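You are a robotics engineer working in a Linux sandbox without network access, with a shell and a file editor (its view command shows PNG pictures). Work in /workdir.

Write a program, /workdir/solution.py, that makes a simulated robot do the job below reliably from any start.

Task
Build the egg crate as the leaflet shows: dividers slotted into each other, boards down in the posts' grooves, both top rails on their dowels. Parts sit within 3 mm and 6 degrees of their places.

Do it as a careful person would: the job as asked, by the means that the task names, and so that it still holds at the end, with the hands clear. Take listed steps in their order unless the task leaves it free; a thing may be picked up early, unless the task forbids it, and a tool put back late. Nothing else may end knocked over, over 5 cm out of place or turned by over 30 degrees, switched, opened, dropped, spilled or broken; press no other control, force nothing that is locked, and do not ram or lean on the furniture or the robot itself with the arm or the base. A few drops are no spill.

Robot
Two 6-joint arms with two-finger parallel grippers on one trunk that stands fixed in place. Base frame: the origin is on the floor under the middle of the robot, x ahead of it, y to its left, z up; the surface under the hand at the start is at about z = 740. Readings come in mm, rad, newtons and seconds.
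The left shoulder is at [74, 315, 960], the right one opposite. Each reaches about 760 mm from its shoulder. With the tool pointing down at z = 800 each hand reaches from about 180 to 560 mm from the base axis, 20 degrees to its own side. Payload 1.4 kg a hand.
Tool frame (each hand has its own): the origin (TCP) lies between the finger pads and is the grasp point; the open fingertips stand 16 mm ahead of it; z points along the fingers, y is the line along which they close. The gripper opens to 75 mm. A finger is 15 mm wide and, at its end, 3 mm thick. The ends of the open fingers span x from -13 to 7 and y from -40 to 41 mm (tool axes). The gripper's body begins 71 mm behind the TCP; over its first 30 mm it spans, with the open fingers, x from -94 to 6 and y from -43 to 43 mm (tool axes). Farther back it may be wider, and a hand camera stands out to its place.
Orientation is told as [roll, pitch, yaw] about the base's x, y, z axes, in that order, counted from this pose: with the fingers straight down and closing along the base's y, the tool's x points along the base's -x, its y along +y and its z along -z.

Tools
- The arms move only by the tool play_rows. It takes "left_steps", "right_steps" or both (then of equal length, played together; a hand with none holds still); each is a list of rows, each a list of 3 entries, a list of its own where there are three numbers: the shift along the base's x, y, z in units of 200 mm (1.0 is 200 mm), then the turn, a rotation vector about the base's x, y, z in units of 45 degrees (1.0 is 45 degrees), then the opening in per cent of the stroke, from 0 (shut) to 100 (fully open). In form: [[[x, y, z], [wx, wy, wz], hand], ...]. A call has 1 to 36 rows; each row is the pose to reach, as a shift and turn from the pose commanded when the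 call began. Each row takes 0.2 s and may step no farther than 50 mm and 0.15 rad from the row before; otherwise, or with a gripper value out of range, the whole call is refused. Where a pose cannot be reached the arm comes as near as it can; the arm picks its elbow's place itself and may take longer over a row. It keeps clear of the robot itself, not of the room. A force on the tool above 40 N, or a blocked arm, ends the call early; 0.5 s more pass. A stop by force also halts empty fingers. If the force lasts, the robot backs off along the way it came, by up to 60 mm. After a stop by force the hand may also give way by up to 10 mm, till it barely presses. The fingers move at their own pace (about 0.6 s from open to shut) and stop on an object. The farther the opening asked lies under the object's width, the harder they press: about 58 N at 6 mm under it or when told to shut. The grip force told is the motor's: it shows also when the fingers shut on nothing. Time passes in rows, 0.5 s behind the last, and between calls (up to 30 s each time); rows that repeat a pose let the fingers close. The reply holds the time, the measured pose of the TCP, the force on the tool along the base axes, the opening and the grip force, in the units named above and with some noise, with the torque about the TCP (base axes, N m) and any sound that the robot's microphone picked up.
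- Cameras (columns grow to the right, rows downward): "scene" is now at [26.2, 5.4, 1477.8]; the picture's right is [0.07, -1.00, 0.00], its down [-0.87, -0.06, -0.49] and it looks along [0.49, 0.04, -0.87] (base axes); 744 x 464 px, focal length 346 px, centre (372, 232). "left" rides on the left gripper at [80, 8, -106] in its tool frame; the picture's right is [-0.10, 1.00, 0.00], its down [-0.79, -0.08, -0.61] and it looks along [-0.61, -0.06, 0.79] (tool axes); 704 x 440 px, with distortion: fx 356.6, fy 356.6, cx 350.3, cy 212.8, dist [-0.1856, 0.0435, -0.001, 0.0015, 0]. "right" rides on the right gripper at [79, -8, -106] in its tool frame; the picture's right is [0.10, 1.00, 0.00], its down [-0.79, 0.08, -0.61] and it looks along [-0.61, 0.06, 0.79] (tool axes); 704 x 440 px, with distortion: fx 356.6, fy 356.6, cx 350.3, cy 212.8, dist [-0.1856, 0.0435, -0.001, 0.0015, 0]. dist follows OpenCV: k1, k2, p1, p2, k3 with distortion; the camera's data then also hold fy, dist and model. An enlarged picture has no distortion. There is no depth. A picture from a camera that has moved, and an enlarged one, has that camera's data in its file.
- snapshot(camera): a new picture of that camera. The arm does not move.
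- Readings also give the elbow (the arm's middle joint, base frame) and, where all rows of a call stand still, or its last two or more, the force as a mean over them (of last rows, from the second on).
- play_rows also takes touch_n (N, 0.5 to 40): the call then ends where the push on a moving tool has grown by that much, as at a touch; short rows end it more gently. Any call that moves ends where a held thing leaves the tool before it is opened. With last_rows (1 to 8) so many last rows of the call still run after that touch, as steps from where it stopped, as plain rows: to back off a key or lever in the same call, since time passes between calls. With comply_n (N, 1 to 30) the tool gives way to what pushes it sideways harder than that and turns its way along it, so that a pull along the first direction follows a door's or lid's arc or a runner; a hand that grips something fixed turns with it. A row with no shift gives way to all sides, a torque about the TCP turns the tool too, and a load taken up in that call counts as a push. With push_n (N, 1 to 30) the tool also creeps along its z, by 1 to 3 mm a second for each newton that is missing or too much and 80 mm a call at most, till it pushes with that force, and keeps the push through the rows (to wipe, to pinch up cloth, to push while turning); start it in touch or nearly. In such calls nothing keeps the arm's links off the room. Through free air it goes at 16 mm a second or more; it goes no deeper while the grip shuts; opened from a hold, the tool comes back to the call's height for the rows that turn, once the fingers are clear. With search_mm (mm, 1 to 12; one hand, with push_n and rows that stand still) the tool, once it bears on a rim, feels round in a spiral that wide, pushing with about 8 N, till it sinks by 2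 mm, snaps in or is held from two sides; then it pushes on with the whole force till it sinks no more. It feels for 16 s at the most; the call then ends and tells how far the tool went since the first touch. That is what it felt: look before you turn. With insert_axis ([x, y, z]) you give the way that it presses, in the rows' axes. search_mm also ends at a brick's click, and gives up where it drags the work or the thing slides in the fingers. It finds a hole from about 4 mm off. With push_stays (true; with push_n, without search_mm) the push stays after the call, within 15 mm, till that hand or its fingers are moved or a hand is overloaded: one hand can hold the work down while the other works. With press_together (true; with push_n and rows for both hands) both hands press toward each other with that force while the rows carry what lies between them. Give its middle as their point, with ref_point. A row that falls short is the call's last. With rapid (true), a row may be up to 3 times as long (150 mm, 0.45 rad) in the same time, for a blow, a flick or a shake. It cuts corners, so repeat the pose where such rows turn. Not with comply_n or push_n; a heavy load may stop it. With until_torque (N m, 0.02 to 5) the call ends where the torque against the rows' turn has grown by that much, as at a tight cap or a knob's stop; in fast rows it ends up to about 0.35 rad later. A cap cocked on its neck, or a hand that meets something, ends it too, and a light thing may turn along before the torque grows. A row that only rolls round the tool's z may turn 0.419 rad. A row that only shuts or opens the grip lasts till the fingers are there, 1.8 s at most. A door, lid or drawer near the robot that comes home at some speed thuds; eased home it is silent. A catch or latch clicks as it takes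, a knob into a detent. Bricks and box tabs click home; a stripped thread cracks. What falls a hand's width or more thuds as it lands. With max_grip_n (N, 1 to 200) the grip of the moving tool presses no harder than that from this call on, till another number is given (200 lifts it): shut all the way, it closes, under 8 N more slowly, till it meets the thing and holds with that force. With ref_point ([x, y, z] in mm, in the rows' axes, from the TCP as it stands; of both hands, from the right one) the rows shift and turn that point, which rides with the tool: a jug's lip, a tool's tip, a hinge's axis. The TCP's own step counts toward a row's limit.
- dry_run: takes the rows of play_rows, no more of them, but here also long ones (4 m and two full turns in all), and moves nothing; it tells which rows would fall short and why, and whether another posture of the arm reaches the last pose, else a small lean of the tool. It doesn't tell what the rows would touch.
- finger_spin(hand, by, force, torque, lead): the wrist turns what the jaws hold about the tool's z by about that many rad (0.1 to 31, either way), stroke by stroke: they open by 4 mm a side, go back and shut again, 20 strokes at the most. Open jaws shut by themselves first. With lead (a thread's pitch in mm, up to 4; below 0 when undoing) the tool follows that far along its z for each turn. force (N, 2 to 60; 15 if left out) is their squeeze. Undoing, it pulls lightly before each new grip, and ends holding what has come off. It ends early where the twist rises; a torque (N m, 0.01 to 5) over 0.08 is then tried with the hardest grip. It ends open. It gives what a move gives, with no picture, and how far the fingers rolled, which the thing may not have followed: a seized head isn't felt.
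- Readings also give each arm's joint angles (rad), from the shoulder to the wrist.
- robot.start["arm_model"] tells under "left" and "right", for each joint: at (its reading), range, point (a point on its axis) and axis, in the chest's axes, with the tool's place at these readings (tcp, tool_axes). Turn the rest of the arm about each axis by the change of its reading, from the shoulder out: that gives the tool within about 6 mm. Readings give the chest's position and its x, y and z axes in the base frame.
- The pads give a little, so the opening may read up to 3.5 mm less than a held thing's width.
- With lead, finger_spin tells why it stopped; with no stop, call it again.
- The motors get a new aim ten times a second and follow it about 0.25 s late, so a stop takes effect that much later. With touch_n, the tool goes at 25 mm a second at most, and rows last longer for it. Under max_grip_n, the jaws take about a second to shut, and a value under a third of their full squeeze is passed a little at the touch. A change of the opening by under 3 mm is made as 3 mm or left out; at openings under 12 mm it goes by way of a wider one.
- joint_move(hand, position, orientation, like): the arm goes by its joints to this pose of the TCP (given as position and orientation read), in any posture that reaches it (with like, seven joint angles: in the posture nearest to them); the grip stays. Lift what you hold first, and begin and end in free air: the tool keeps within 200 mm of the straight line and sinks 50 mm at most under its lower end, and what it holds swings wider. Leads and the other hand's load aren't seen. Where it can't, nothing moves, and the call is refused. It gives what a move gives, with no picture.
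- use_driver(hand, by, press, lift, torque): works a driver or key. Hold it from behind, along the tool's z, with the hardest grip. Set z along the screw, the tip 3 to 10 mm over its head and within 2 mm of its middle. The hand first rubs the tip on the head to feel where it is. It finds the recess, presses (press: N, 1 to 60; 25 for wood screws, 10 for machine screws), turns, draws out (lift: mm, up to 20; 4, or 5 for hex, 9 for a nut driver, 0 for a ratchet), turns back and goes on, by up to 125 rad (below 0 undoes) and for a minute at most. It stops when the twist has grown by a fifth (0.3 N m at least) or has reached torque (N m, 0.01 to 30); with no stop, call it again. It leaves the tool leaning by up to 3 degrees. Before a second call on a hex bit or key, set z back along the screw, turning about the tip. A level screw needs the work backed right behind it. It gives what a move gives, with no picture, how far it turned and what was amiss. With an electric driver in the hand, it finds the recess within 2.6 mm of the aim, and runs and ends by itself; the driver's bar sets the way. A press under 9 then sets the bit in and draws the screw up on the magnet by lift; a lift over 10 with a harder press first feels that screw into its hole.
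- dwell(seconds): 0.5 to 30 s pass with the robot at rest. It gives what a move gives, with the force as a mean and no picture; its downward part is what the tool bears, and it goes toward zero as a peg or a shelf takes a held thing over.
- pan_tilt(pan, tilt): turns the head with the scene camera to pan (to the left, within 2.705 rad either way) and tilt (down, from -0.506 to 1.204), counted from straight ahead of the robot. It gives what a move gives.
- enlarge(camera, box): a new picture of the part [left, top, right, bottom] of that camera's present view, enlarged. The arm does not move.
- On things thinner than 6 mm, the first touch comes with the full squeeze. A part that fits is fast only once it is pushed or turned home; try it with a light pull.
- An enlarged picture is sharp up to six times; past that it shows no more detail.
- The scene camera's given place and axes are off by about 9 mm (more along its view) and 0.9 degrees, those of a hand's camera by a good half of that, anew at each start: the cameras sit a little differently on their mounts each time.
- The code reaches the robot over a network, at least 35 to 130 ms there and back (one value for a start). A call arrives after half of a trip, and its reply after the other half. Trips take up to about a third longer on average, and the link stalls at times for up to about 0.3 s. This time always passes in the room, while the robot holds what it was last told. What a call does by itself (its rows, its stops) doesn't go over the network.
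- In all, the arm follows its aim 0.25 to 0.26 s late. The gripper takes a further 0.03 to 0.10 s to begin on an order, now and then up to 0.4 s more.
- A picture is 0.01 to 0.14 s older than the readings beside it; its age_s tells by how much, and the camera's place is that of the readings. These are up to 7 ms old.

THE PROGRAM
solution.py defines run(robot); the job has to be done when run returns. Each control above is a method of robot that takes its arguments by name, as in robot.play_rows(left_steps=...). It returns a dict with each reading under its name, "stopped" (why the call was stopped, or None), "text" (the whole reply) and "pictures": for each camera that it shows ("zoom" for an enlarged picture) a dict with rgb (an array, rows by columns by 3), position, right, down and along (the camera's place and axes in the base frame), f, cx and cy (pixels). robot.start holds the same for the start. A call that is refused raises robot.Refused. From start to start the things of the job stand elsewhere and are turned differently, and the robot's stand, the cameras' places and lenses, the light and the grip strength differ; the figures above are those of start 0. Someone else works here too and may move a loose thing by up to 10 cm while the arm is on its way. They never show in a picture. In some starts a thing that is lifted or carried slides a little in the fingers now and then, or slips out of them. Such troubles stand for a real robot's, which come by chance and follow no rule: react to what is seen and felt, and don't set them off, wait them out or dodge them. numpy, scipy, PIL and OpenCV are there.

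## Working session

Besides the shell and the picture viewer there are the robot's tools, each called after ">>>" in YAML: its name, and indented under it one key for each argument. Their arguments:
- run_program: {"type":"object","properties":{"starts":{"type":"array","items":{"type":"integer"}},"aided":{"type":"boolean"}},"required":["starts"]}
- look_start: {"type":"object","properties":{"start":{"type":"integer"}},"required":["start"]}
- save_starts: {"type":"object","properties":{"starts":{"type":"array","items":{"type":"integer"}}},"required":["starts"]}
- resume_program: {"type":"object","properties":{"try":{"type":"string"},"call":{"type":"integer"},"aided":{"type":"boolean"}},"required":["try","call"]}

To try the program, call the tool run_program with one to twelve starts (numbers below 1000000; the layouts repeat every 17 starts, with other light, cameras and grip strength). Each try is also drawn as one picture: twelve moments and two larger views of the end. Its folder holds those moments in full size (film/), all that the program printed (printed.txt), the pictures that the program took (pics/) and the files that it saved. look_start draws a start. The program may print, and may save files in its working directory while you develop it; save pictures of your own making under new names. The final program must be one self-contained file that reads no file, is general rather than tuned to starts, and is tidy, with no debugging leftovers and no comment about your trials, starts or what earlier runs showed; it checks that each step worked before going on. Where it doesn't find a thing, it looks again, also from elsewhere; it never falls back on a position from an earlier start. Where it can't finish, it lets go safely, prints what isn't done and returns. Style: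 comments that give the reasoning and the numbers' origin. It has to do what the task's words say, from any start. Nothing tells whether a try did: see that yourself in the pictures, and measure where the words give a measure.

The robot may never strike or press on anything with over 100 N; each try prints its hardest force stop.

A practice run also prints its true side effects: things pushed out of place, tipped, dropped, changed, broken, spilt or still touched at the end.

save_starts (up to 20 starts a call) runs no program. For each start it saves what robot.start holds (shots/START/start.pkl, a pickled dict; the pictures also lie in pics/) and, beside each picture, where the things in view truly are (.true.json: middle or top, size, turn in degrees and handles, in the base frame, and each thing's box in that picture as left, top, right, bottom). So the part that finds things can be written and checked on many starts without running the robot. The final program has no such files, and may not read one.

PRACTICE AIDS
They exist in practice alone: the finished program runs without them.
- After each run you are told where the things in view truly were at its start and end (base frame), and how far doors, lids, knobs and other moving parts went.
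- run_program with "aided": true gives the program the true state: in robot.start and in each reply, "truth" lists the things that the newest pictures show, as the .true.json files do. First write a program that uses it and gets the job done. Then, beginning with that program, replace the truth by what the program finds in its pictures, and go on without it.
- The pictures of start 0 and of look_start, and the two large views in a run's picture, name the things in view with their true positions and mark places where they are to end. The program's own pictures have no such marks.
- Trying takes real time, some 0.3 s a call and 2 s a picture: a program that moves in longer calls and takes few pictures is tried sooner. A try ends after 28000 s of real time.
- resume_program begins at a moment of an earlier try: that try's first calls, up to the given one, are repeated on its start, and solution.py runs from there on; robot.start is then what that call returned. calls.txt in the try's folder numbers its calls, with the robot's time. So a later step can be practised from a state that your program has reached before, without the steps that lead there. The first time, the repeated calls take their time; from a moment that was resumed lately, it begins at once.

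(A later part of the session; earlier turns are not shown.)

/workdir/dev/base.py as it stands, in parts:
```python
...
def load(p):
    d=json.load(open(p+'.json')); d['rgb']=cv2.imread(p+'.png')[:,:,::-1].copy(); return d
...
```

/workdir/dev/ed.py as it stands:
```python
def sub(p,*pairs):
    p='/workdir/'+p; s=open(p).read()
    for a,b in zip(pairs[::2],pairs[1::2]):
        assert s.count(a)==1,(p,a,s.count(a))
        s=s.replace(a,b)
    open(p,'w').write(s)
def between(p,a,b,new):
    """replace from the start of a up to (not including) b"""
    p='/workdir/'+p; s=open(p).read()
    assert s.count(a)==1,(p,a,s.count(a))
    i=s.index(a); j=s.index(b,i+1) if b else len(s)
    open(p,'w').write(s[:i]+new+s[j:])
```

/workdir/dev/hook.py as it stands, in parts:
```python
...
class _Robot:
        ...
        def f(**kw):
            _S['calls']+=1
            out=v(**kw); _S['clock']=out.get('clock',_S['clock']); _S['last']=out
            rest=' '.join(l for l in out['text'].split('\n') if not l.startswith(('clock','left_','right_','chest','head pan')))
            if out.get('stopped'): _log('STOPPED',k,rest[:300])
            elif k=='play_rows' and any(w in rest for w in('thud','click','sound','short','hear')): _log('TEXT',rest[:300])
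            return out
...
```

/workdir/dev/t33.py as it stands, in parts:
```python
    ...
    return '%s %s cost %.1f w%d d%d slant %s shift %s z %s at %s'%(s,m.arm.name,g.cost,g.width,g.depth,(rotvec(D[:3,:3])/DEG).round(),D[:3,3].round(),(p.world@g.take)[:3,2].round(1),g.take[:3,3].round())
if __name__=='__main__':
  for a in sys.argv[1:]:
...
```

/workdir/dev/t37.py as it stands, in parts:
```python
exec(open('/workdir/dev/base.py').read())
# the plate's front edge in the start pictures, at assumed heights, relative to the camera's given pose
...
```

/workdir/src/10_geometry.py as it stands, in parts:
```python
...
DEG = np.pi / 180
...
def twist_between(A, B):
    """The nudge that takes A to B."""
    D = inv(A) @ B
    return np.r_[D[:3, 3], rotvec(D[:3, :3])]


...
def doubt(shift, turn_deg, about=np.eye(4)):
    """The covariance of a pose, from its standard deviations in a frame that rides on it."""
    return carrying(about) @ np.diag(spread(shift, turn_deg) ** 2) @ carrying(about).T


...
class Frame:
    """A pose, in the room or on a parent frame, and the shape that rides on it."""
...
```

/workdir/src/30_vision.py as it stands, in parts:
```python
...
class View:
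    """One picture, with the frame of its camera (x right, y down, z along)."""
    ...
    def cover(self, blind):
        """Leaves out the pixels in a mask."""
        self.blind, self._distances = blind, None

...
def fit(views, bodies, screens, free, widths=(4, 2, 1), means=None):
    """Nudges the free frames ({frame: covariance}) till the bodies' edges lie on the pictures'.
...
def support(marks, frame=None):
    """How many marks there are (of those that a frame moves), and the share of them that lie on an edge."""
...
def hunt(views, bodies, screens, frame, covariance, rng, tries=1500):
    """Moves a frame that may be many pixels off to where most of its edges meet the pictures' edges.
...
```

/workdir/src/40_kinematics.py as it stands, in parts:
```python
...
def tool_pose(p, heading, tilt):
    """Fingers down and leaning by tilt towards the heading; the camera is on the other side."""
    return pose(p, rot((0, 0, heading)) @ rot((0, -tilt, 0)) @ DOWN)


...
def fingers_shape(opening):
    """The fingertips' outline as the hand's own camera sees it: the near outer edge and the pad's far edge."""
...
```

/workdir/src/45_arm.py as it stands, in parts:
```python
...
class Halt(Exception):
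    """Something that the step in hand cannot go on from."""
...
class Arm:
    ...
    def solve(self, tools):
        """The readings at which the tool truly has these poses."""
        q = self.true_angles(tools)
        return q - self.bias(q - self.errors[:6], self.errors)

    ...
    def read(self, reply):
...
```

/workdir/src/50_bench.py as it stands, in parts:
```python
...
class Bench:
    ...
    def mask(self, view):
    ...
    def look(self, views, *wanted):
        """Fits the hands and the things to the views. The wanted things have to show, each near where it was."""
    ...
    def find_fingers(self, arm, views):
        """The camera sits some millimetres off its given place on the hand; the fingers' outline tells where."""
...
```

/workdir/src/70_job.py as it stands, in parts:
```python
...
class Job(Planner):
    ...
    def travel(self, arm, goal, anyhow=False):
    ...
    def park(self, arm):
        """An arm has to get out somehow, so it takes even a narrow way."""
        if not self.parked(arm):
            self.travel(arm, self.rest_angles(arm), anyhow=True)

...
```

```bash
cd /workdir; head -17 runs/030_start86/log.txt | cut -c1-220; grep -h "fingers 0\|fingers 1" runs/030_start*/log.txt runs/029_start*/log.txt | cut -c14-80; for d in runs/030_start*; do echo $d $(grep -c WEDGED $d/log.txt) $(grep -c RETREAT $d/log.txt); done
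```

```text
   0    0.0   prepare
   4    8.1    find_kit
  11   10.6    kit [('floor', '[456.2 55.1 3.7]', '0.93'), ('short stand', '[391.4 388.3 -99.8]', '0.76'), ('long stand', '[521.0 -166.5 -100.8]', '0.75'), ('post block', '[655.8 233.7 -89.5]', '0.89'), ('top rail', '[26
  13   18.2    fingers 0.5 [-1.6 5.3 1.3 -0.0 0.0 -0.0]
  13   18.2       seek moved long stand [-9.6 17.0 -0.0 0.0 -0.0 0.7]
  13   18.2    look#1 1.3s 865/0.82 hand[-8.4 -7.9 17.4 -1.2 -3.4 1.3]
  15   23.1    look#2 1.8s 839/0.84 hand[-8.2 -7.0 0.5 0.1 0.0 0.2]
  17   29.0       seek moved long stand [10.5 -10.5 -0.1 0.0 0.0 1.5]
  17   29.0    look#3 2.8s 1300/0.79 hand[-1.3 5.2 2.1 -0.1 -0.0 -0.2]
  17   29.0    park left
  20   37.3    fingers 0.88 [-4.4 -1.5 4.2 0.0 -0.0 -0.0]
  20   37.3    look#4 0.4s 1018/0.83 hand[11.5 1.4 -1.2 -0.4 -3.2 1.4]
  22   42.1    look#5 0.6s 505/0.78 hand[3.9 -1.2 0.8 1.0 0.3 -0.2]
  24   48.1    look#6 0.9s 809/0.84 hand[2.3 -0.8 2.2 0.3 0.0 -0.0]
  24   48.1    park right
  25   52.4   left errors [-0.2 -2.0 1.8 -3.5 1.1 1.0 0.0 0.1 0.1 0.3 -0.0 0.0] [-8.1 -10.4 -13.9 -0.1 -0.3 -0.0] [-7.5 2.8 1.9 -0.1 -0.1 -0.0]
  25   52.4   right errors [-0.8 -0.5 -0.9 -2.1 0.8 0.4 0.0 0.0 -0.0 0.4 -0.0 0.0] [-24.7 -5.3 -2.8 -0.2 0.0 -0.1] [0.4 -0.7 -0.2 0.3 0.2 0.1]
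  fingers 0.91 [0.7 -3.8 -0.4 0.0 0.0 -0.0]
  fingers 0.91 [2.8 -3.0 5.8 0.0 -0.0 -0.0]
  fingers 0.86 [2.2 7.1 5.9 0.0 0.0 0.1]
  fingers 0.84 [-0.1 -2.5 9.9 0.0 -0.0 -0.0]
  fingers 0.92 [-0.4 0.2 10.5 0.0 0.0 0.0]
  fingers 0.89 [2.8 1.5 2.2 0.0 0.0 0.0]
  fingers 0.94 [-0.9 2.6 7.3 0.0 -0.0 -0.1]
  fingers 0.95 [-5.2 -2.5 -0.1 0.0 -0.0 -0.0]
  fingers 0.76 [0.2 -8.4 -2.0 0.0 0.0 0.0]
  fingers 0.88 [2.9 -0.1 -5.7 0.0 0.0 0.0]
  fingers 0.5 [-1.6 5.3 1.3 -0.0 0.0 -0.0]
  fingers 0.88 [-4.4 -1.5 4.2 0.0 -0.0 -0.0]
  fingers 0.86 [-0.5 -0.2 0.2 0.0 0.0 0.0]
  fingers 0.84 [1.3 -0.3 -6.7 0.0 0.0 0.0]
  fingers 0.89 [-0.3 -1.6 3.0 0.0 0.0 0.1]
  fingers 0.94 [-2.9 2.5 5.2 0.0 -0.0 0.0]
  fingers 0.95 [-1.0 -0.5 0.5 0.0 0.0 0.0]
  fingers 0.95 [-0.6 -5.0 -5.0 0.0 -0.0 -0.0]
  fingers 0.9 [-1.8 6.1 -1.8 0.0 0.0 0.0]
  fingers 0.84 [-1.7 -0.8 3.8 0.0 -0.0 0.0]
  fingers 0.8 [3.7 0.5 -3.0 0.0 0.0 0.0]
  fingers 0.81 [-5.8 3.1 -2.0 0.0 -0.0 -0.1]
  fingers 0.89 [2.3 -2.7 10.9 0.0 0.0 0.1]
  fingers 0.96 [3.4 -0.5 4.4 0.0 0.0 0.0]
  fingers 0.74 [5.6 -3.5 15.9 0.0 0.0 0.1]
  fingers 0.89 [-0.1 -6.4 -3.8 0.0 -0.0 0.0]
  fingers 0.89 [-2.9 -0.2 8.7 0.0 -0.0 -0.0]
  fingers 0.93 [1.8 1.4 6.2 0.0 -0.0 -0.0]
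  fingers 0.83 [3.5 3.8 17.4 0.0 0.0 0.1]
  fingers 0.85 [5.9 -5.9 4.0 0.0 0.0 0.1]
  fingers 0.87 [-1.1 -1.7 -12.3 0.0 0.0 0.0]
  fingers 0.95 [2.4 -6.6 4.9 0.0 -0.0 -0.0]
  fingers 0.77 [2.0 -1.9 -3.5 0.0 0.0 0.1]
  fingers 0.95 [-1.8 -2.0 2.5 0.0 -0.0 -0.0]
  fingers 0.9 [1.4 0.5 -7.7 0.0 0.0 -0.0]
  fingers 0.92 [1.6 2.9 -3.4 0.0 -0.0 -0.0]
  fingers 0.82 [-3.2 -2.9 5.5 0.0 0.0 0.0]
  fingers 0.92 [-1.7 -1.6 -1.5 0.0 -0.0 -0.0]
  fingers 0.85 [0.5 -7.6 5.3 0.0 0.0 0.0]
  fingers 0.93 [-8.6 -5.8 -10.6 0.0 -0.0 0.0]
  fingers 0.8571428571428571 [5.5 11.4 -3.4 -0.0 0.0 0.0]
  fingers 0.94 [-6.7 -2.2 7.9 0.0 -0.0 0.0]
  fingers 0.87 [3.9 6.2 8.6 0.0 0.0 0.1]
  fingers 0.92 [-0.2 1.2 0.2 0.0 -0.0 -0.0]
  fingers 0.9 [-0.4 0.2 10.6 0.0 0.0 0.0]
  fingers 0.87 [2.8 1.5 2.1 0.0 0.0 0.0]
  fingers 0.94 [-0.9 2.6 7.3 0.0 -0.0 -0.1]
  fingers 0.95 [-5.2 -2.5 -0.1 0.0 -0.0 -0.0]
runs/030_start100 0 1
runs/030_start101 0 0
runs/030_start83 0 0
runs/030_start84 0 0
runs/030_start85 9 2
runs/030_start86 6 3
runs/030_start87 0 0
runs/030_start88 18 2
runs/030_start89 0 0
runs/030_start90 0 0
runs/030_start98 0 1
runs/030_start99 1 2
```

```bash
cd /workdir; cat dev/lo.py; python3 dev/lo.py 030/86 1.0 9 18
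```

```text
import sys,cv2,numpy as np,glob
d=glob.glob('/workdir/runs/'+sys.argv[1].replace('/','_start'))[0]; s=float(sys.argv[2]); ims=[]
for n in sys.argv[3:]:
    im=cv2.resize(cv2.imread(d+'/loc%03d.jpg'%int(n)),None,fx=s,fy=s,interpolation=cv2.INTER_AREA); cv2.putText(im,n,(3,18),0,.6,(0,255,255),2); ims.append(im)
W=max(i.shape[1] for i in ims)
cv2.imwrite('/workdir/dev/a.png',np.vstack([cv2.copyMakeBorder(i,0,0,0,W-i.shape[1],0) for i in ims]))[ WARN:0@0.015] global loadsave.cpp:275 findDecoder imread_('/workdir/runs/030_start86/loc009.jpg'): can't open/read file: check file path/integrity
Traceback (most recent call last):
  File "/workdir/dev/lo.py", line 4, in <module>
    im=cv2.resize(cv2.imread(d+'/loc%03d.jpg'%int(n)),None,fx=s,fy=s,interpolation=cv2.INTER_AREA); cv2.putText(im,n,(3,18),0,.6,(0,255,255),2); ims.append(im)
cv2.error: OpenCV(4.12.0) /io/opencv/modules/imgproc/src/resize.cpp:4208: error: (-215:Assertion failed) !ssize.empty() in function 'resize'
```

```bash
cd /workdir; ls runs/030_start86/pics | head -14; ls runs/030_start86 | grep -v "^look" | head -20; sed -n '/^def hunt/,/^def /p' src/30_vision.py | head -60; cat dev/st.py
```

```text
000_left.json
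000_left.png
000_right.json
000_right.png
000_scene.json
000_scene.png
009_scene.json
009_scene.png
010_zoom.json
010_zoom.png
011_zoom.json
011_zoom.png
012_zoom.json
012_zoom.png
calls.txt
film
film.png
log.txt
pics
printed.txt
pulses.txt
solution.py
def hunt(views, bodies, screens, frame, covariance, rng, tries=1500):
    """Moves a frame that may be many pixels off to where most of its edges meet the pictures' edges.

    Draws poses from the covariance, then ever closer round the best ones."""
    sets = []
    for view in views:
        m = Marks(view, bodies, screens, pitch=10)
        m.keep(m.moved_by(frame) != 0)
        m.keep(rng.permutation(len(m.uv))[:300])
        if len(m.uv):
            way = np.round(np.arctan2(m.normal[:, 1], m.normal[:, 0]) * 8 / np.pi).astype(int) % 8
            sets.append((view, apply(inv(frame.world), m.points), way, inv(view.camera.world) @ frame.world))
    if not sets:
        return
    root = np.linalg.cholesky(covariance + 1e-12 * np.eye(6))

    def shown(view, points, to_camera, draws):
        twists = draws @ root.T
        R, t = Rotation.from_rotvec(twists[:, 3:]).as_matrix(), twists[:, None, :3]
        moved = (points - t) @ R if view.camera.rides_on(frame) else points @ R.transpose(0, 2, 1) + t
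        return view.pixels(apply(to_camera, moved).astype(np.float32))

    # How many pixels one standard deviation makes sets the first blur.
    probe = np.r_[np.zeros((1, 6)), np.eye(6)]
    sway = max(np.sqrt(((uv[1:] - uv[0]) ** 2).sum((0, 2)).mean())
               for uv in (shown(v, p, T, probe) for v, p, _, T in sets))
    if sway < 2:
        return
    draws = np.r_[np.zeros((1, 6)), rng.normal(size=(tries, 6)) * 1.2]
    step = 0.35
    for _ in range(5):
        blur, score = max(1.5, 0.45 * step * sway), 0
        for view, points, way, to_camera in sets:
            uv = shown(view, points, to_camera, draws)
            u, v = np.moveaxis(np.clip(uv.round(), 0, view.size - 1).astype(int), -1, 0)
            near = 1 / (1 + (view.distances[way, v, u] / blur) ** 2)
            score = score + np.where(view.inside(uv, 0), near, 0.25).sum(1)
        score = score / sum(len(s[1]) for s in sets) - 0.004 * (draws ** 2).sum(1)
        best = draws[np.argsort(-score)[:max(4, int(step * 90))]]
        draws = np.r_[best, best[rng.integers(len(best), size=tries // 2)] + step * rng.normal(size=(tries // 2, 6))]
        step *= 0.5
    frame.local = nudge(frame.local, root @ best[0])


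import sys,cv2,numpy as np
# st.py run scale n1 n2 ... : stack look overlays
d=sys.argv[1]; s=float(sys.argv[2]); ims=[]
import glob
d=glob.glob('/workdir/runs/'+d.replace('/','_start'))[0]
for n in sys.argv[3:]:
    im=cv2.resize(cv2.imread(d+'/look%03d.jpg'%int(n)),None,fx=s,fy=s,interpolation=cv2.INTER_AREA); cv2.putText(im,n,(3,18),0,.6,(0,255,255),2); ims.append(im)
W=max(i.shape[1] for i in ims)
cv2.imwrite('/workdir/dev/a.png',np.vstack([cv2.copyMakeBorder(i,0,0,0,W-i.shape[1],0) for i in ims]))
```

>>> save_starts:
  starts: [86]

```text
shots/86: start.pkl, pics/000_scene.true.json, pics/000_right.true.json, pics/000_left.true.json
```

```bash
cd /workdir; export OMP_NUM_THREADS=1; ls runs/030_start86/pics | sed -n 15,24p; python3 - <<'E'
import cv2,numpy as np
d='/workdir/runs/030_start86/pics/'
import glob
fs=[d+'000_left.png']+sorted(glob.glob(d+'0*_left.png'))[1:2]
print(fs)
cv2.imwrite('/workdir/dev/a.png',np.hstack([cv2.imread(f) for f in fs]))
E
sed -n '/^class View/,/^def hunt/p' src/30_vision.py
```

```text
013_zoom.json
013_zoom.png
016_left.json
016_left.png
018_left.json
018_left.png
022_left.json
022_left.png
026_right.json
026_right.png
['/workdir/runs/030_start86/pics/000_left.png', '/workdir/runs/030_start86/pics/016_left.png']
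class View:
    """One picture, with the frame of its camera (x right, y down, z along)."""

    def __init__(self, picture, camera):
        self.camera = camera
        self.rgb = np.asarray(picture["rgb"])
        self.size = np.array(self.rgb.shape[1::-1])
        self.f = np.array([picture["f"], picture.get("fy", picture["f"])], float)
        # The given centre counts from the picture's corner, an index from the first pixel's middle.
        self.centre = np.array([picture["cx"], picture["cy"]], float) - 0.5
        self.dist = np.asarray(picture.get("dist", np.zeros(5)), float)
        # The root evens out the contrast of edges in shade and in full light.
        self.tone = cv2.GaussianBlur(np.sqrt(self.rgb.astype(np.float32) + 8) * 16, (0, 0), 0.7)
        self.cover(np.zeros(self.rgb.shape[:2], np.uint8))

    def cover(self, blind):
        """Leaves out the pixels in a mask."""
        self.blind, self._distances = blind, None

    @property
    def distances(self):
        if self._distances is None:
            self._distances = edge_distances(self, self.blind)
        return self._distances

    def pixels(self, local):
        """Pixels of points in the camera's axes."""
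        x, y = np.moveaxis(local[..., :2] / np.maximum(local[..., 2:], 1.0), -1, 0)
        if self.dist.any():
            k1, k2, p1, p2, k3 = self.dist
            r2 = x * x + y * y
            gain = 1 + r2 * (k1 + r2 * (k2 + r2 * k3))
            gain = np.where(r2 < 3, gain, 1.0)  # the lens formula only holds inside the picture
            x, y = (x * gain + 2 * p1 * x * y + p2 * (r2 + 2 * x * x),
                    y * gain + p1 * (r2 + 2 * y * y) + 2 * p2 * x * y)
        return np.stack([x, y], -1) * self.f + self.centre

    def project(self, points):
        return self.pixels(apply(inv(self.camera.world), points))

    def rays(self, pixels):
        """Directions, in the camera's axes, of pixels."""
        K = np.array([[self.f[0], 0, self.centre[0]], [0, self.f[1], self.centre[1]], [0, 0, 1]])
        xy = cv2.undistortPointsIter(np.asarray(pixels, float).reshape(-1, 1, 2), K, self.dist, None, None,
                                     (cv2.TERM_CRITERIA_COUNT, 30, 0))[:, 0]
        return np.c_[xy, np.ones(len(xy))]

    def inside(self, uv, margin=4):
        u, v = np.moveaxis(np.clip(uv.round(), 0, self.size - 1).astype(int), -1, 0)
        return ((uv > margin) & (uv < self.size - 1 - margin)).all(-1) & (self.blind[v, u] == 0)

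    def faces(self, points):
        """Whether the box round some points reaches into the picture."""
        local = apply(inv(self.camera.world), points)
        uv = self.pixels(local[local[:, 2] > 20])
        return len(uv) > 0 and (uv.max(0) > 0).all() and (uv.min(0) < self.size).all()

    def read(self, image, uv):
        """The image at pixels of any array shape, interpolated."""
        points = uv.reshape(-1, 2).astype(np.float32)
        padded = np.resize(points, (len(points) // 1024 + 1, 1024, 2))  # remap takes 32767 a side at most
        out = cv2.remap(image, padded, None, cv2.INTER_LINEAR, borderMode=cv2.BORDER_REPLICATE)
        return out.reshape(-1, *image.shape[2:])[:len(points)].reshape(*uv.shape[:-1], *image.shape[2:])


def hidden(eye, points, bodies, inset=0.25):
    """Which points lie behind a box of a body. The inset keeps a box from hiding its own edges."""
    out = np.zeros(len(points), bool)
    for body in bodies:
        back = inv(body.world)
        start = apply(back, eye).astype(np.float32)
        rays = (apply(back, points) - start).astype(np.float32)
        scale = (1 / np.where(np.abs(rays) < 1e-6, 1e-6, rays)).T
        boxes = body.shape.boxes + np.array([[inset], [-inset]])

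        def crosses(box, columns):
            t = (box - start).astype(np.float32)[:, :, None] * columns
            enter, leave = np.minimum(*t).max(0), np.maximum(*t).min(0)
            return (enter < leave) & (enter < 1) & (leave > 0)

        near = np.flatnonzero(crosses(np.array([boxes[:, 0].min(0), boxes[:, 1].max(0)]), scale) & ~out)
        if len(near):
            for box in boxes:
                out[near] |= crosses(box, scale[:, near])
    return out


class Marks:
    """The points on the bodies' edges that a view should show, about pitch pixels apart."""

    def __init__(self, view, bodies, screens, pitch=6.0):
        self.view, self.bodies = view, bodies
        eye = view.camera.world[:3, 3]
        owner, rows = [np.zeros(0, int)], [np.zeros((0, 14))]
        for i, body in enumerate(bodies):
            s = body.shape.samples
            sight = apply(inv(body.world), eye) - s[:, :3]
            span = np.linalg.norm(sight, axis=1)
            faces1, faces2 = ((sight * s[:, k:k + 3]).sum(1) > 0 for k in (6, 9))
            ok = np.where(s[:, 12] > 0, faces1 != faces2, faces1 | faces2)
            across = np.linalg.norm(np.cross(sight, s[:, 3:6]), axis=1) / span
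            every = pitch * span / (1.5 * view.f[0] * np.maximum(across, 0.05))
            ok &= s[:, 13] % 2 ** np.clip(np.log2(every).round(), 0, 6) == 0
            rows.append(s[ok])
            owner.append(np.full(ok.sum(), i))
        rows, self.owner = np.concatenate(rows), np.concatenate(owner)
        self.place, self.along = rows[:, :3], rows[:, 3:6]
        self.update()
        self.keep(view.inside(self.uv) & (self.local[:, 2] > 20))
        self.keep(~hidden(eye, self.points, screens))

    def keep(self, which):
        for name in ("owner", "place", "along", "points", "local", "uv", "normal"):
            setattr(self, name, getattr(self, name)[which])

    def update(self):
        poses = np.reshape([b.world for b in self.bodies], (-1, 4, 4))[self.owner]
        self.points = np.einsum("nij,nj->ni", poses[:, :3, :3], self.place) + poses[:, :3, 3]
        back = inv(self.view.camera.world)
        self.local = apply(back, self.points)
        self.uv = self.view.pixels(self.local)
        ahead = self.local + 0.1 * np.einsum("nij,nj->ni", poses[:, :3, :3], self.along) @ back[:3, :3].T
        self.normal = unit(self.view.pixels(ahead) - self.uv)[:, ::-1] * (1, -1)

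    def slopes(self, frames):
        """Pixels across its edge that each mark moves for a nudge of each frame."""
        push = np.stack([((self.view.pixels(self.local + 0.01 * e) - self.uv) * self.normal).sum(1)
                         for e in np.eye(3)], 1) * 100
        out = np.zeros((len(push), len(frames), 6))
        for i, frame in enumerate(frames):
            sign = self.moved_by(frame)
            some = np.flatnonzero(sign)
            to_frame = inv(frame.world) @ self.view.camera.world
            turned = push[some] @ to_frame[:3, :3].T * sign[some, None]
            out[some, i] = np.c_[turned, np.cross(apply(to_frame, self.local[some]), turned)]
        return out.reshape(len(push), -1)

    def moved_by(self, frame):
        """1 where the frame carries the mark, -1 where it carries the camera, 0 for both or neither."""
        return np.array([b.rides_on(frame) for b in self.bodies], int)[self.owner] - self.view.camera.rides_on(frame)

    def profiles(self, reach):
        """Edge strength along each mark's normal, at whole pixels from -reach to reach."""
        steps = np.arange(-reach - 1, reach + 2.0)
        tangent = self.normal[:, ::-1] * (1, -1)
        line = self.uv[:, None] + steps[:, None] * self.normal[:, None]
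        lines = [self.view.read(self.view.tone, line + k * tangent[:, None]) for k in (-2, 0, 2)]
        colour = sum(lines) / 3
        across = np.linalg.norm(colour[:, 2:] - colour[:, :-2], axis=2) / 2
        along = np.linalg.norm(lines[2] - lines[0], axis=2)[:, 1:-1] / 4
        # An edge that runs another way than the model's is not the one looked for.
        return np.maximum(across - 1.5 * np.maximum(along - 1, 0), 0) * self.view.inside(line[:, 1:-1], 1)

    def search(self, reach):
        """Finds the edges within reach: their offsets and how sure each is (0 to 1)."""
        strength = self.profiles(reach + 2)
        left, middle, right = strength[:, 1:-3], strength[:, 2:-2], strength[:, 3:-1]
        peak = (middle > left) & (middle >= right) & (middle > FAINT)
        # A sharp step stands out against its flanks, a soft shadow does not.
        crisp = middle - 0.5 * np.minimum(strength[:, :-4], strength[:, 4:])
        # Sharpening draws a faint echo beside each strong edge.
        peak &= middle > 0.25 * cv2.dilate(strength, np.ones((1, 9)))[:, 2:-2]
        self.offsets = np.arange(-reach, reach + 1) + 0.5 * (right - left) / np.maximum(2 * middle - left - right, 1e-6)
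        self.sure = peak * np.clip(crisp / CLEAR, 0, 1)
        self.origin, self.searched = self.uv.copy(), self.normal.copy()

    def residuals(self, width):
        """Offset to the likeliest edge of each mark, and its weight."""
        moved = ((self.uv - self.origin) * self.searched).sum(1)
        offsets = self.offsets - moved[:, None]
        weight = self.sure / (1 + (offsets / width) ** 2) ** 2
        best = weight.argmax(1)[:, None]
        return np.take_along_axis(offsets, best, 1)[:, 0], np.take_along_axis(weight, best, 1)[:, 0]


FAINT, CLEAR = 2.0, 7.0  # edge strengths, tone per pixel: just above the grain, and beyond doubt


def fit(views, bodies, screens, free, widths=(4, 2, 1), means=None):
    """Nudges the free frames ({frame: covariance}) till the bodies' edges lie on the pictures'.

    Each frame is drawn towards its mean, or where it starts. Returns the marks of each view and
    each frame's new covariance."""
    means = {frame: (means or {}).get(frame, frame.local) for frame in free}
    stiffness = block_diag(*[np.linalg.inv(C + 1e-12 * np.eye(6)) for C in free.values()])
    for width in widths:
        marks = [Marks(view, bodies, screens) for view in views]
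        marks = [m for m in marks if len(m.uv)]
        for m in marks:
            m.search(int(3 * width + 1))
        for _ in range(4):
            H = stiffness.copy()
            b = stiffness @ np.concatenate([twist_between(f.local, means[f]) for f in free])
            for m in marks:
                offset, weight = m.residuals(width)
                # Neighbouring marks err alike, so each counts as good to a whole width only.
                J = m.slopes(list(free)) * np.sqrt(weight)[:, None] / width
                H += J.T @ J
                b += J.T @ (offset * np.sqrt(weight) / width)
            for frame, step in zip(free, np.linalg.solve(H, b).reshape(-1, 6)):
                frame.local = nudge(frame.local, step)
            for m in marks:
                m.update()
    C = np.linalg.inv(H)
    return marks, {frame: C[6 * i:6 * i + 6, 6 * i:6 * i + 6] for i, frame in enumerate(free)}


def support(marks, frame=None):
    """How many marks there are (of those that a frame moves), and the share of them that lie on an edge."""
    hits = [np.zeros(0)]
    for m in marks:
        hits.append((m.residuals(1.0)[1] > 0.15)[slice(None) if frame is None else m.moved_by(frame) != 0])
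    hits = np.concatenate(hits)
    return len(hits), hits.mean() if len(hits) else 0.0


def merit(marks, frame):
    """The number of a frame's marks that lie on an edge, less a share of those that don't."""
    count, share = support(marks, frame)
    return count * (share - 0.4)


def edge_distances(view, blind):
    """For each of 8 directions, the distance of every pixel to an edge, outside a mask, that runs that way."""
    gx, gy = (cv2.Sobel(view.tone, cv2.CV_32F, *order) / 8 for order in ((1, 0), (0, 1)))
    xx, yy, xy = (gx * gx).sum(2), (gy * gy).sum(2), (gx * gy).sum(2)
    angle = 0.5 * np.arctan2(2 * xy, xx - yy)
    strength = np.sqrt(xx + yy) * 10
    dx, dy = ((strength * f(angle)).astype(np.int16) for f in (np.cos, np.sin))
    edges = (cv2.Canny(dx, dy, 7 * CLEAR, 12 * CLEAR, L2gradient=True) > 0) & (blind == 0)
    return np.stack([cv2.distanceTransform(np.uint8(~edges | (np.abs(wrap(angle - k * np.pi / 8, np.pi)) > 0.3)),
                                           cv2.DIST_L2, 3) for k in range(8)])


def hunt(views, bodies, screens, frame, covariance, rng, tries=1500):
```

View /workdir/dev/a.png

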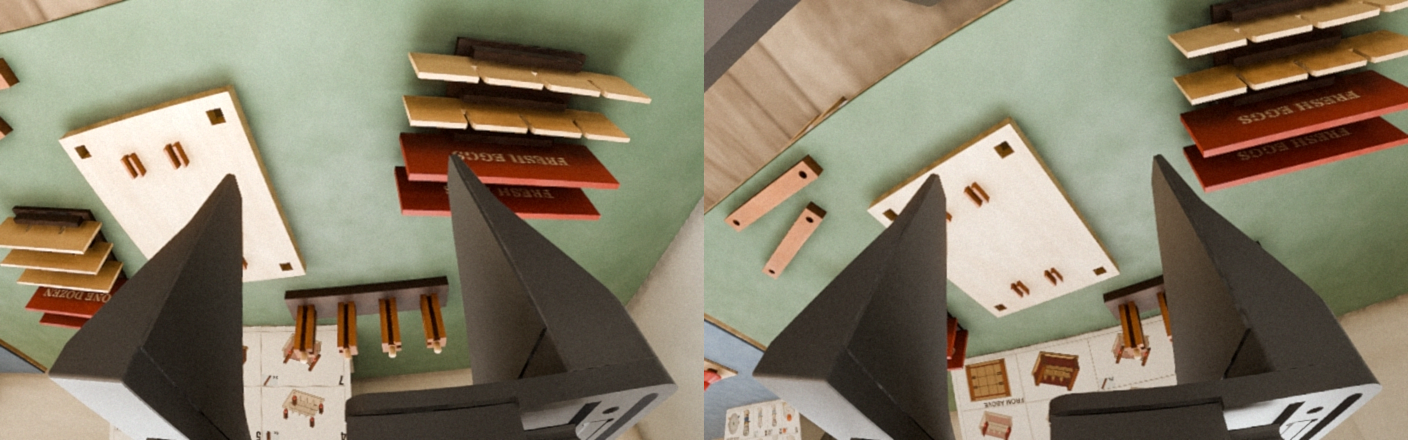

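```bash
cd /workdir; export OMP_NUM_THREADS=1; cat > dev/t39.py <<'E'
exec(open('/workdir/dev/base.py').read())
import os
class R: Refused=KeyError
st=pickle.load(open('/workdir/shots/0/start.pkl','rb'))
def pics(d,name):
    fs=sorted(glob.glob(d+'/pics/0[0-3]*_%s.json'%name))[:4]
    return [load(f[:-5]) for f in fs]
def setup(d,name):
    r=R(); r.start=st; b=Job(r); arm=b.left if name=='left' else b.right
    return b,arm,[View(p,arm.camera) for p in pics(d,name)]
if __name__=='__main__':
  for a in sys.argv[1:]:
    run,name=a.split(':'); d='/workdir/runs/'+run.replace('/','_start')
    for scale in (1,1.5):
      for seed in range(5):
        b,arm,views=setup(d,name); b.rng=np.random.default_rng(seed); given=arm.camera.local
        fingers=Frame(np.eye(4),fingers_shape(arm.width),arm.hand); loose=doubt(np.array((4,4,7))*scale,0.1)
        hunt(views[:2],[fingers],[],arm.camera,loose,b.rng); h=twist_between(given,arm.camera.local)[:3]
        marks,_=fit(views[:2],[fingers],[],{arm.camera:loose},(3,1.5,1),{arm.camera:given})
        print(a,scale,seed,'%d/%.2f'%support(marks),h,twist_between(given,arm.camera.local)[:3])
E
python3 dev/t39.py 030/86:left 029/73:left
```

```text
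030/86:left 1 0 100/0.90 [ 3.3   0.94 22.44] [ 3.31  1.09 22.38]
030/86:left 1 1 100/0.90 [ 3.34  0.64 22.43] [ 3.31  1.09 22.38]
030/86:left 1 2 100/0.90 [ 3.27  1.28 22.26] [ 3.31  1.09 22.39]
030/86:left 1 3 100/0.91 [ 3.52  0.74 22.42] [ 3.31  1.09 22.39]
030/86:left 1 4 100/0.50 [-2.42  6.15  1.39] [-2.01  5.56  1.96]
030/86:left 1.5 0 100/0.90 [ 3.13  1.05 22.27] [ 3.32  1.08 22.4 ]
030/86:left 1.5 1 100/0.90 [ 3.47  1.26 22.51] [ 3.31  1.08 22.4 ]
030/86:left 1.5 2 100/0.90 [ 3.65  0.89 22.39] [ 3.31  1.08 22.41]
030/86:left 1.5 3 100/0.89 [ 3.7   1.33 22.37] [ 3.31  1.08 22.4 ]
030/86:left 1.5 4 100/0.90 [ 3.46  1.02 22.31] [ 3.31  1.08 22.4 ]
029/73:left 1 0 100/0.74 [ 5.44 -2.73 15.61] [ 5.26 -3.3  16.1 ]
029/73:left 1 1 100/0.74 [ 5.26 -3.98 16.71] [ 5.26 -3.3  16.1 ]
029/73:left 1 2 100/0.75 [ 5.56 -2.94 15.28] [ 5.26 -3.28 16.1 ]
029/73:left 1 3 100/0.73 [ 5.45 -2.86 15.86] [ 5.25 -3.33 16.11]
029/73:left 1 4 100/0.75 [ 5.03 -3.74 16.76] [ 5.26 -3.28 16.11]
029/73:left 1.5 0 100/0.74 [ 5.11 -3.63 16.79] [ 5.27 -3.33 16.12]
029/73:left 1.5 1 100/0.73 [ 5.03 -3.72 16.82] [ 5.27 -3.33 16.13]
029/73:left 1.5 2 100/0.73 [ 5.26 -3.98 17.02] [ 5.27 -3.33 16.14]
029/73:left 1.5 3 100/0.74 [ 5.04 -3.67 16.67] [ 5.28 -3.32 16.11]
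029/73:left 1.5 4 100/0.74 [ 5.06 -3.93 16.69] [ 5.27 -3.32 16.12]
```

```bash
cd /workdir; export OMP_NUM_THREADS=1; cat > dev/e.py <<'E'
exec(open('/workdir/dev/ed.py').read())
between('src/50_bench.py','    def find_fingers(','    # -- looking round again','''    def find_fingers(self, arm, views):
        """The camera sits up to 20 mm off its given place on the hand; the fingers' outline tells where.

        Tells whether both fingers fit. One alone may fit at a wrong place, so the best of several searches counts."""
        fingers = Frame(np.eye(4), fingers_shape(arm.width), arm.hand)
        loose, given, fits = doubt((5, 5, 10), 0.1), arm.camera.local, []
        for view in views:
            view.cover(np.zeros_like(view.blind))
        for _ in range(5):
            arm.camera.local = given
            hunt(views, [fingers], [], arm.camera, loose, self.rng)
            marks, _ = fit(views, [fingers], [], {arm.camera: loose}, (3, 1.5, 1), {arm.camera: given})
            fits.append((support(marks)[1], arm.camera.local))
        share, arm.camera.local = max([(0.6, given), *fits], key=lambda found: found[0])
        for view in views:
            self.mask(view)
        return share > 0.6

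''')
between('src/70_job.py','''            # Three unlike poses, high enough''','''        # All places count from''','''            gauged = False
            # Three unlike poses, high enough for the first 30 mm of error, bring that down to a few.
            for x, y, z, heading, tilt in ((280, 220, 960, -20, 0), (380, 400, 950, -75, 5), (370, 130, 930, 20, 12)):
                self.travel(arm, arm.solve(tool_pose((x, y * arm.side, z), heading * arm.side * DEG, tilt * DEG)))
                view = self.view(arm)
                # The start's picture has another background, which helps unless that is as dark as the fingers.
                gauged = gauged or self.find_fingers(arm, [view, self.wide[arm.name]]) or self.find_fingers(arm, [view])
                self.look([view])
            self.park(arm)
            if not gauged:
                raise Halt(f"the {arm.name} hand's camera does not show its fingers")
''')
E
python3 dev/e.py; awk 'length>120' src/*.py
cat > dev/t40.py <<'E'
exec(open('/workdir/dev/t39.py').read().split("if __name__")[0])
import re
out=[]
for d in sorted(glob.glob('/workdir/runs/02[579]_start*')+glob.glob('/workdir/runs/030_start*')):
    L=re.findall(r'fingers ([\d.]+) \[([^\]]*)\]',open(d+'/log.txt').read())
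    for name,(sh,tw) in zip(('left','right'),L):
        b,arm,views=setup(d,name); given=arm.camera.local; t0=time.time()
        ok=b.find_fingers(arm,views[1::-1]); t=twist_between(given,arm.camera.local)[:3]; old=np.array(tw.split()[:3],float)
        fingers=Frame(np.eye(4),fingers_shape(arm.width),arm.hand)
        for v in views: v.cover(np.zeros_like(v.blind))
        s=[support(fit([v],[fingers],[],{arm.camera:doubt(.01,.001)},(1,))[0])[1] for v in views]
        out.append(np.r_[t,np.abs(t-old).max(),s[:2]])
        if not ok or np.abs(t-old).max()>.6 or np.mean(s[:2])<.8: print(d[-12:],name,ok,sh[:4],old,t,np.array(s),'%.1fs'%(time.time()-t0))
o=np.array(out); print(len(o),o.mean(0),o.std(0))
E
python3 dev/t40.py
```

```text
/025_start19 left True 0.91 [  7.9  -1.9 -11.6] [  7.94  -2.07 -10.44] [0.98 0.86 0.96 0.96] 0.4s
/025_start24 left True 0.94 [-0.1 -3.2  0.8] [-0.48 -3.04  1.67] [0.92 0.94 0.9  0.88] 0.4s
/025_start34 left True 0.81 [ 6.2 -1.7 -0.5] [ 5.6  -1.62  0.15] [0.82 0.76 0.88 0.88] 0.4s
/025_start37 left True 0.76 [ 0.2  1.2 -2. ] [-0.18  1.46 -1.48] [0.74 0.8  0.82 0.88] 0.4s
/025_start45 left True 0.83 [ 0.7 -4.7 -2. ] [ 0.4  -4.48 -1.37] [0.84 0.8  0.8  0.88] 0.4s
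/027_start51 left True 0.73 [  4.6   1.4 -16. ] [ 4.33  1.36 -9.43] [0.74 0.76 0.88 0.9 ] 0.4s
/027_start51 right True 0.8 [-2.5 -3.  14.4] [-2.63 -3.23 14.64] [0.74 0.8  0.72 0.82] 0.4s
/027_start56 left True 0.86 [1.4 1.3 0. ] [0.74 1.02 0.73] [0.82 0.86 0.88 0.82] 0.4s
/027_start57 right True 0.86 [-0.8  4.6  1.9] [-1.    3.34  1.99] [0.9  0.92 0.86 0.92] 0.4s
/027_start58 left True 0.94 [-2.1 -8.4 -7.2] [-2.42 -8.09 -6.55] [0.96 0.94 0.92 0.94] 0.4s
/027_start58 right True 0.82 [ 3.7 -3.6  0.8] [ 3.03 -3.72  1.06] [0.82 0.82 0.86 0.9 ] 0.4s
/027_start59 left True 0.7 [1.1 4.6 2.9] [0.54 4.41 3.54] [0.68 0.72 0.82 0.74] 0.4s
/027_start60 left True 0.9 [-0.3 -6.6 -4.5] [-0.8  -5.98 -4.03] [0.92 0.9  0.96 0.88] 0.4s
/027_start62 left True 0.79 [0.1 1.  2.9] [-0.55  0.88  3.07] [0.8  0.8  0.82 0.76] 0.4s
/029_start73 left True 0.74 [ 5.6 -3.5 15.9] [ 5.27 -3.31 16.13] [0.8  0.7  0.7  0.74] 0.4s
/029_start75 left True 0.83 [ 3.5  3.8 17.4] [ 2.71  3.94 17.83] [0.88 0.76 0.82 0.8 ] 0.4s
/029_start76 left True 0.87 [ -1.1  -1.7 -12.3] [ -1.39  -2.12 -10.28] [0.8  0.9  0.94 0.94] 0.4s
/029_start79 left True 0.82 [-3.2 -2.9  5.5] [-3.45 -2.96  5.81] [0.76 0.8  0.8  0.76] 0.4s
/029_start80 left True 0.85 [ 0.5 -7.6  5.3] [ 0.04 -7.36  5.9 ] [0.88 0.88 0.92 0.88] 0.4s
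/029_start80 right True 0.93 [ -8.6  -5.8 -10.6] [ -9.38  -5.78 -10.26] [0.96 0.84 0.86 0.86] 0.4s
/029_start81 left True 0.85 [ 5.5 11.4 -3.4] [ 5.18  7.5  -3.55] [0.92 0.86 0.94 0.96] 0.4s
030_start100 left True 0.91 [ 0.7 -3.8 -0.4] [ 0.08 -3.59 -0.18] [0.88 0.92 0.86 0.82] 0.3s
/030_start85 left True 0.76 [ 0.2 -8.4 -2. ] [-0.03 -8.13 -1.47] [0.82 0.74 0.82 0.88] 0.4s
/030_start86 left True 0.5 [-1.6  5.3  1.3] [ 3.31  1.08 22.4 ] [0.88 0.92 0.92 0.9 ] 0.4s
/030_start98 left True 0.8 [ 3.7  0.5 -3. ] [ 3.54  0.58 -2.4 ] [0.8  0.78 0.94 0.96] 0.4s
96 [ 0.06 -0.51  1.88  0.76  0.89  0.88] [3.17 3.42 6.66 2.22 0.06 0.06]
```

```bash
cd /workdir; for s in 85 86 88 99; do echo == $s; grep -n "WEDGED" -B2 runs/030_start$s/log.txt | grep -v "^--" | grep "look#\|WEDGED" | sed 's/look#\([0-9]*\).*AT/#\1 AT/' | cut -c1-110 | head -40; done
```

```text
== 85
493- 945 1049.7     #170 AT[6.2 -0.6 56.1 0.3 0.9 0.3]
494: 945 1049.7       posts [0.3 0.1 6.4 -0.3] WEDGED
501- 958 1065.5     #172 AT[11.0 -1.8 100.1 0.3 -0.7 0.6]
502: 958 1065.5       posts [0.3 0.1 7.1 0.2] WEDGED
505- 964 1071.6     #173 AT[3.2 0.8 85.4 0.3 0.5 -0.0]
506: 964 1071.6       posts [-0.0 -0.0 6.5 0.1] WEDGED
509- 968 1073.8     #174 AT[4.6 1.3 80.0 0.5 -0.1 -0.0]
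510: 968 1073.8       posts [0.1 0.0 6.4 0.1] WEDGED
513- 983 1089.4     #175 AT[3.3 0.2 76.6 0.4 1.2 -0.1]
514: 983 1089.4       posts [0.0 -0.1 6.5 0.0] WEDGED
516- 996 1102.7     #176 AT[2.6 -0.1 77.0 0.3 1.9 -0.1]
517: 996 1102.7       posts [0.2 -0.0 6.5 0.0] WEDGED
520-1000 1105.0     #177 AT[4.6 0.5 69.5 0.5 1.1 -0.0]
521:1000 1105.0       posts [-0.1 -0.2 6.4 0.2] WEDGED
523-1011 1115.6     #178 AT[0.8 -0.6 69.7 0.3 2.1 0.1]
524:1011 1115.6       posts [0.2 0.3 6.3 0.0] WEDGED
532-1021 1122.7     #180 AT[0.5 1.3 62.1 -0.9 0.7 -0.1]
533:1021 1122.7       posts [-0.2 1.1 6.0 -0.2] WEDGED
== 86
665-1230 1335.2     #233 AT[-0.5 2.3 61.8 -0.1 0.4 1.7]
666:1230 1335.2       posts [-0.1 0.7 5.2 -0.0] WEDGED
670-1242 1348.6     #235 AT[5.1 0.3 100.5 -0.2 -0.1 -0.1]
671:1242 1348.6       posts [0.0 0.3 6.5 -0.1] WEDGED
674-1247 1353.6     #236 AT[2.6 1.0 86.1 0.2 0.3 -0.1]
675:1247 1353.6       posts [0.0 0.3 6.6 -0.2] WEDGED
678-1251 1355.9     #237 AT[6.5 -0.1 72.6 -0.3 -1.5 -0.1]
679:1251 1355.9       posts [0.0 0.2 6.6 -0.3] WEDGED
681-1266 1371.8     #238 AT[2.4 0.9 77.4 -0.8 1.6 -0.3]
682:1266 1371.8       posts [-0.1 0.3 6.6 -0.3] WEDGED
684-1281 1387.9     #239 AT[2.6 -0.1 77.1 -0.7 1.8 -0.0]
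685:1281 1387.9       posts [-0.0 0.2 6.6 -0.3] WEDGED
== 88
485-1005 1082.3     #170 AT[-9.9 0.2 71.0 -0.1 2.5 0.3]
486:1005 1082.3       posts [-7.0 -0.1 -0.3 0.4] WEDGED
508-1052 1128.4     #176 AT[-3.1 -0.4 11.3 0.2 -0.0 -0.2]
509:1052 1128.4       posts [-10.1 -0.3 3.8 3.4] WEDGED
515-1068 1149.8     #178 AT[-8.5 -0.5 99.0 0.2 0.8 -0.2]
516:1068 1149.8       posts [-7.6 -0.2 0.3 -0.1] WEDGED
519-1085 1169.0     #179 AT[-3.6 -1.3 84.3 0.1 -0.2 -0.1]
520:1085 1169.0       posts [-7.1 -0.1 0.3 -0.1] WEDGED
523-1092 1174.8     #180 AT[-3.3 0.2 86.3 0.1 -0.5 0.1]
524:1092 1174.8       posts [-7.6 -0.2 0.4 -0.1] WEDGED
527-1096 1177.0     #181 AT[-6.0 0.1 77.4 0.2 0.7 0.1]
528:1096 1177.0       posts [-7.1 -0.1 0.4 -0.1] WEDGED
531-1106 1187.0     #182 AT[-3.5 -0.7 78.1 0.1 0.6 0.1]
532:1106 1187.0       posts [-7.0 -0.2 0.4 -0.0] WEDGED
534-1121 1202.3     #183 AT[-0.0 0.4 76.5 0.1 0.9 0.1]
535:1121 1202.3       posts [-6.6 -0.1 0.3 -0.0] WEDGED
538-1125 1204.4     #184 AT[-3.2 0.4 66.9 0.1 2.2 0.1]
539:1125 1204.4       posts [-6.5 -0.0 0.2 -0.1] WEDGED
558-1166 1240.9     #189 AT[-6.8 -1.1 55.9 0.1 0.7 -0.4]
559:1166 1240.9       posts [-7.3 -0.4 -0.3 -0.2] WEDGED
563-1179 1255.5     #191 AT[-9.6 -1.4 96.6 0.1 0.9 -0.3]
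564:1179 1255.5       posts [-6.6 -0.6 -0.2 -0.3] WEDGED
567-1196 1274.6     #192 AT[-4.0 -0.3 85.0 -0.0 -1.0 0.1]
568:1196 1274.6       posts [-6.6 -0.5 -0.2 -0.3] WEDGED
570-1203 1280.7     #193 AT[-8.7 -0.6 81.9 -0.0 -0.4 0.1]
571:1203 1280.7       posts [-6.7 -0.5 -0.3 -0.3] WEDGED
574-1213 1290.8     #194 AT[-3.1 0.3 86.2 -0.0 -0.9 0.2]
575:1213 1290.8       posts [-6.6 -0.5 -0.2 -0.3] WEDGED
578-1217 1293.0     #195 AT[-6.2 0.3 77.3 -0.0 0.3 0.2]
579:1217 1293.0       posts [-6.6 -0.5 -0.2 -0.3] WEDGED
582-1226 1302.0     #196 AT[-1.6 -0.7 75.9 -0.1 1.4 0.2]
583:1226 1302.0       posts [-6.6 -0.5 -0.2 -0.2] WEDGED
586-1230 1304.2     #197 AT[-3.5 -0.8 70.5 -0.1 2.2 0.2]
587:1230 1304.2       posts [-6.6 -0.5 -0.2 -0.3] WEDGED
595-1259 1331.5     #200 AT[6.3 -0.4 71.2 0.1 0.0 -0.2]
596:1259 1331.5       posts [-0.6 -0.1 4.0 0.5] WEDGED
== 99
682-1257 1367.5     #232 AT[3.1 -1.7 54.6 0.1 -0.5 0.0]
683:1257 1367.5       posts [-2.5 0.3 3.1 -1.9] WEDGED
```

```bash
cd /workdir; f() { sed -n "$2,$3p" runs/030_start$1/log.txt | sed 's/look#\([0-9]*\).*AT/#\1 AT/; s/  */ /g' | grep -v "settle" | cut -c1-130; }; echo 85; f 85 478 560
```

```text
85
 914 1022.0 posts [-0.8 -0.1 0.3 0.2] 
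 915 1024.2 swing [7.5] [-0.8 9.5 1.6 -0.8 -0.5 -0.0]
 915 1024.2 lowered [-3.0 0.9] -> [1.8 1.4 -1.0 1.1 -1.1 -0.0]
 918 1024.2 #167 AT[0.2 0.9 67.6 1.1 0.7 0.1]
 918 1024.2 posts [-1.0 -0.2 0.3 0.3] 
 930 1036.1 #168 AT[-0.2 0.7 70.1 0.8 1.6 -0.0]
 930 1036.1 posts [0.0 -0.1 0.3 0.2] 
 940 1045.7 #169 AT[0.8 -0.1 70.2 0.5 2.0 -0.0]
 940 1045.7 posts [0.1 -0.0 0.3 -0.1] 
 941 1047.9 swing [7.4] [-0.5 6.2 1.1 -0.8 0.5 0.1]
 942 1049.7 lowered [1.2 3.0] -> [4.0 0.5 -5.6 0.3 -0.9 0.1]
 945 1049.7 seek moved post [0.8 -0.1 0.3 4.0 -0.4 1.5]
 945 1049.7 seek moved top rail [4.3 -24.0 -1.7 0.9 -0.9 7.7]
 945 1049.7 #170 AT[6.2 -0.6 56.1 0.3 0.9 0.3]
 945 1049.7 posts [0.3 0.1 6.4 -0.3] WEDGED
 945 1049.7 RETREAT
 952 1059.0 seek moved top rail [-16.0 -0.2 -0.8 3.9 0.6 0.2]
 952 1059.0 seek moved post [-0.1 0.3 0.5 0.5 0.1 0.3]
 952 1059.0 #171 AT[12.4 1.8 86.0 0.8 -0.3 0.3]
 955 1065.5 thread q [-25.0 32.3 -13.0 41.3 -8.8 14.5]
 958 1065.5 seek moved post [0.1 0.5 0.6 0.8 -0.2 0.4]
 958 1065.5 #172 AT[11.0 -1.8 100.1 0.3 -0.7 0.6]
 958 1065.5 posts [0.3 0.1 7.1 0.2] WEDGED
 959 1068.8 lowered [7.7 11.7] -> [5.7 -1.4 -1.0 0.2 -0.7 0.4]
 964 1071.6 #173 AT[3.2 0.8 85.4 0.3 0.5 -0.0]
 964 1071.6 posts [-0.0 -0.0 6.5 0.1] WEDGED
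 965 1073.8 swing [6.3] [0.2 5.3 1.6 -1.1 0.5 -0.4]
 965 1073.8 lowered [1.5 1.7] -> [0.9 1.0 1.6 0.5 -0.1 -0.0]
 968 1073.8 #174 AT[4.6 1.3 80.0 0.5 -0.1 -0.0]
 968 1073.8 posts [0.1 0.0 6.4 0.1] WEDGED
 983 1089.4 seek moved top rail [61.4 14.5 9.2 0.9 0.9 -1.4]
 983 1089.4 #175 AT[3.3 0.2 76.6 0.4 1.2 -0.1]
 983 1089.4 posts [0.0 -0.1 6.5 0.0] WEDGED
 996 1102.7 #176 AT[2.6 -0.1 77.0 0.3 1.9 -0.1]
 996 1102.7 posts [0.2 -0.0 6.5 0.0] WEDGED
 997 1105.0 swing [7.8] [-0.1 8.2 0.8 -0.7 0.1 -0.2]
 997 1105.0 lowered [-0.6 2.1] -> [0.0 0.5 0.7 0.6 -0.8 -0.0]
1000 1105.0 #177 AT[4.6 0.5 69.5 0.5 1.1 -0.0]
1000 1105.0 posts [-0.1 -0.2 6.4 0.2] WEDGED
1011 1115.6 #178 AT[0.8 -0.6 69.7 0.3 2.1 0.1]
1011 1115.6 posts [0.2 0.3 6.3 0.0] WEDGED
1012 1117.9 swing [6.8] [0.1 10.8 0.4 -0.4 -0.2 -0.1]
1012 1117.9 lowered [-3.5 -0.7] -> [1.6 0.0 -2.1 0.7 -0.8 0.2]
1015 1117.9 seek moved post block [-2.3 0.3 -0.0 0.0 -0.0 -0.1]
1015 1117.9 #179 AT[3.1 0.3 60.3 0.7 1.1 0.1]
1015 1117.9 posts [0.1 0.1 2.2 0.2] 
1021 1122.7 seek moved post [0.6 -0.2 0.1 3.6 0.4 2.5]
1021 1122.7 #180 AT[0.5 1.3 62.1 -0.9 0.7 -0.1]
1021 1122.7 posts [-0.2 1.1 6.0 -0.2] WEDGED
1021 1122.7 RETREAT
1027 1129.9 #181 AT[6.7 3.2 85.9 -0.4 -0.7 -0.1]
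1030 1135.9 thread q [-25.5 33.3 -14.6 41.8 -8.6 14.4]
1033 1135.9 seek moved top rail [19.0 5.4 1.7 -7.9 -1.2 -7.1]
1033 1135.9 #182 AT[5.0 2.0 100.3 0.0 -0.8 -0.0]
1033 1135.9 posts [0.0 0.3 0.2 0.2] 
1034 1139.1 lowered [7.8 11.9] -> [4.6 1.5 0.5 0.1 -0.8 0.0]
1040 1143.3 #183 AT[-0.7 0.4 86.5 -0.3 0.4 -0.1]
1040 1143.3 posts [-0.1 0.2 0.2 0.2] 
1041 1145.4 swing [7.5] [0.1 4.3 4.0 -1.2 0.0 -0.8]
1042 1147.0 lowered [1.6 2.4] -> [1.5 0.8 1.9 -0.1 -0.2 -0.0]
1045 1147.0 #184 AT[1.4 1.0 80.9 -0.1 -0.1 -0.1]
1045 1147.0 posts [-0.1 0.2 0.3 0.1] 
1045 1147.0 lowered [-10.5 -8.6] -> [2.2 1.1 -9.5 0.1 -0.5 -0.1]
1053 1154.6 #185 AT[0.0 0.3 85.4 -0.3 0.6 -0.0]
1053 1154.6 posts [-0.1 0.4 0.2 -0.0] 
1054 1156.7 swing [6.2] [-0.1 5.6 1.4 0.7 0.5 0.6]
1054 1156.7 lowered [0.9 1.3] -> [2.1 0.8 1.1 -0.1 -0.1 0.1]
1057 1156.7 #186 AT[1.8 0.9 79.9 -0.1 -0.1 -0.0]
1057 1156.7 posts [-0.1 0.2 0.2 0.1] 
1057 1156.7 lowered [-5.0 3.3] -> [4.7 1.0 -0.7 0.1 -2.4 -0.0]
1067 1167.0 #187 AT[-1.9 0.1 75.8 -0.6 2.2 -0.1]
1067 1167.0 posts [-0.0 0.4 0.2 0.2] 
1068 1169.2 swing [6.3] [-0.0 6.1 2.9 -1.7 -0.1 -0.3]
```

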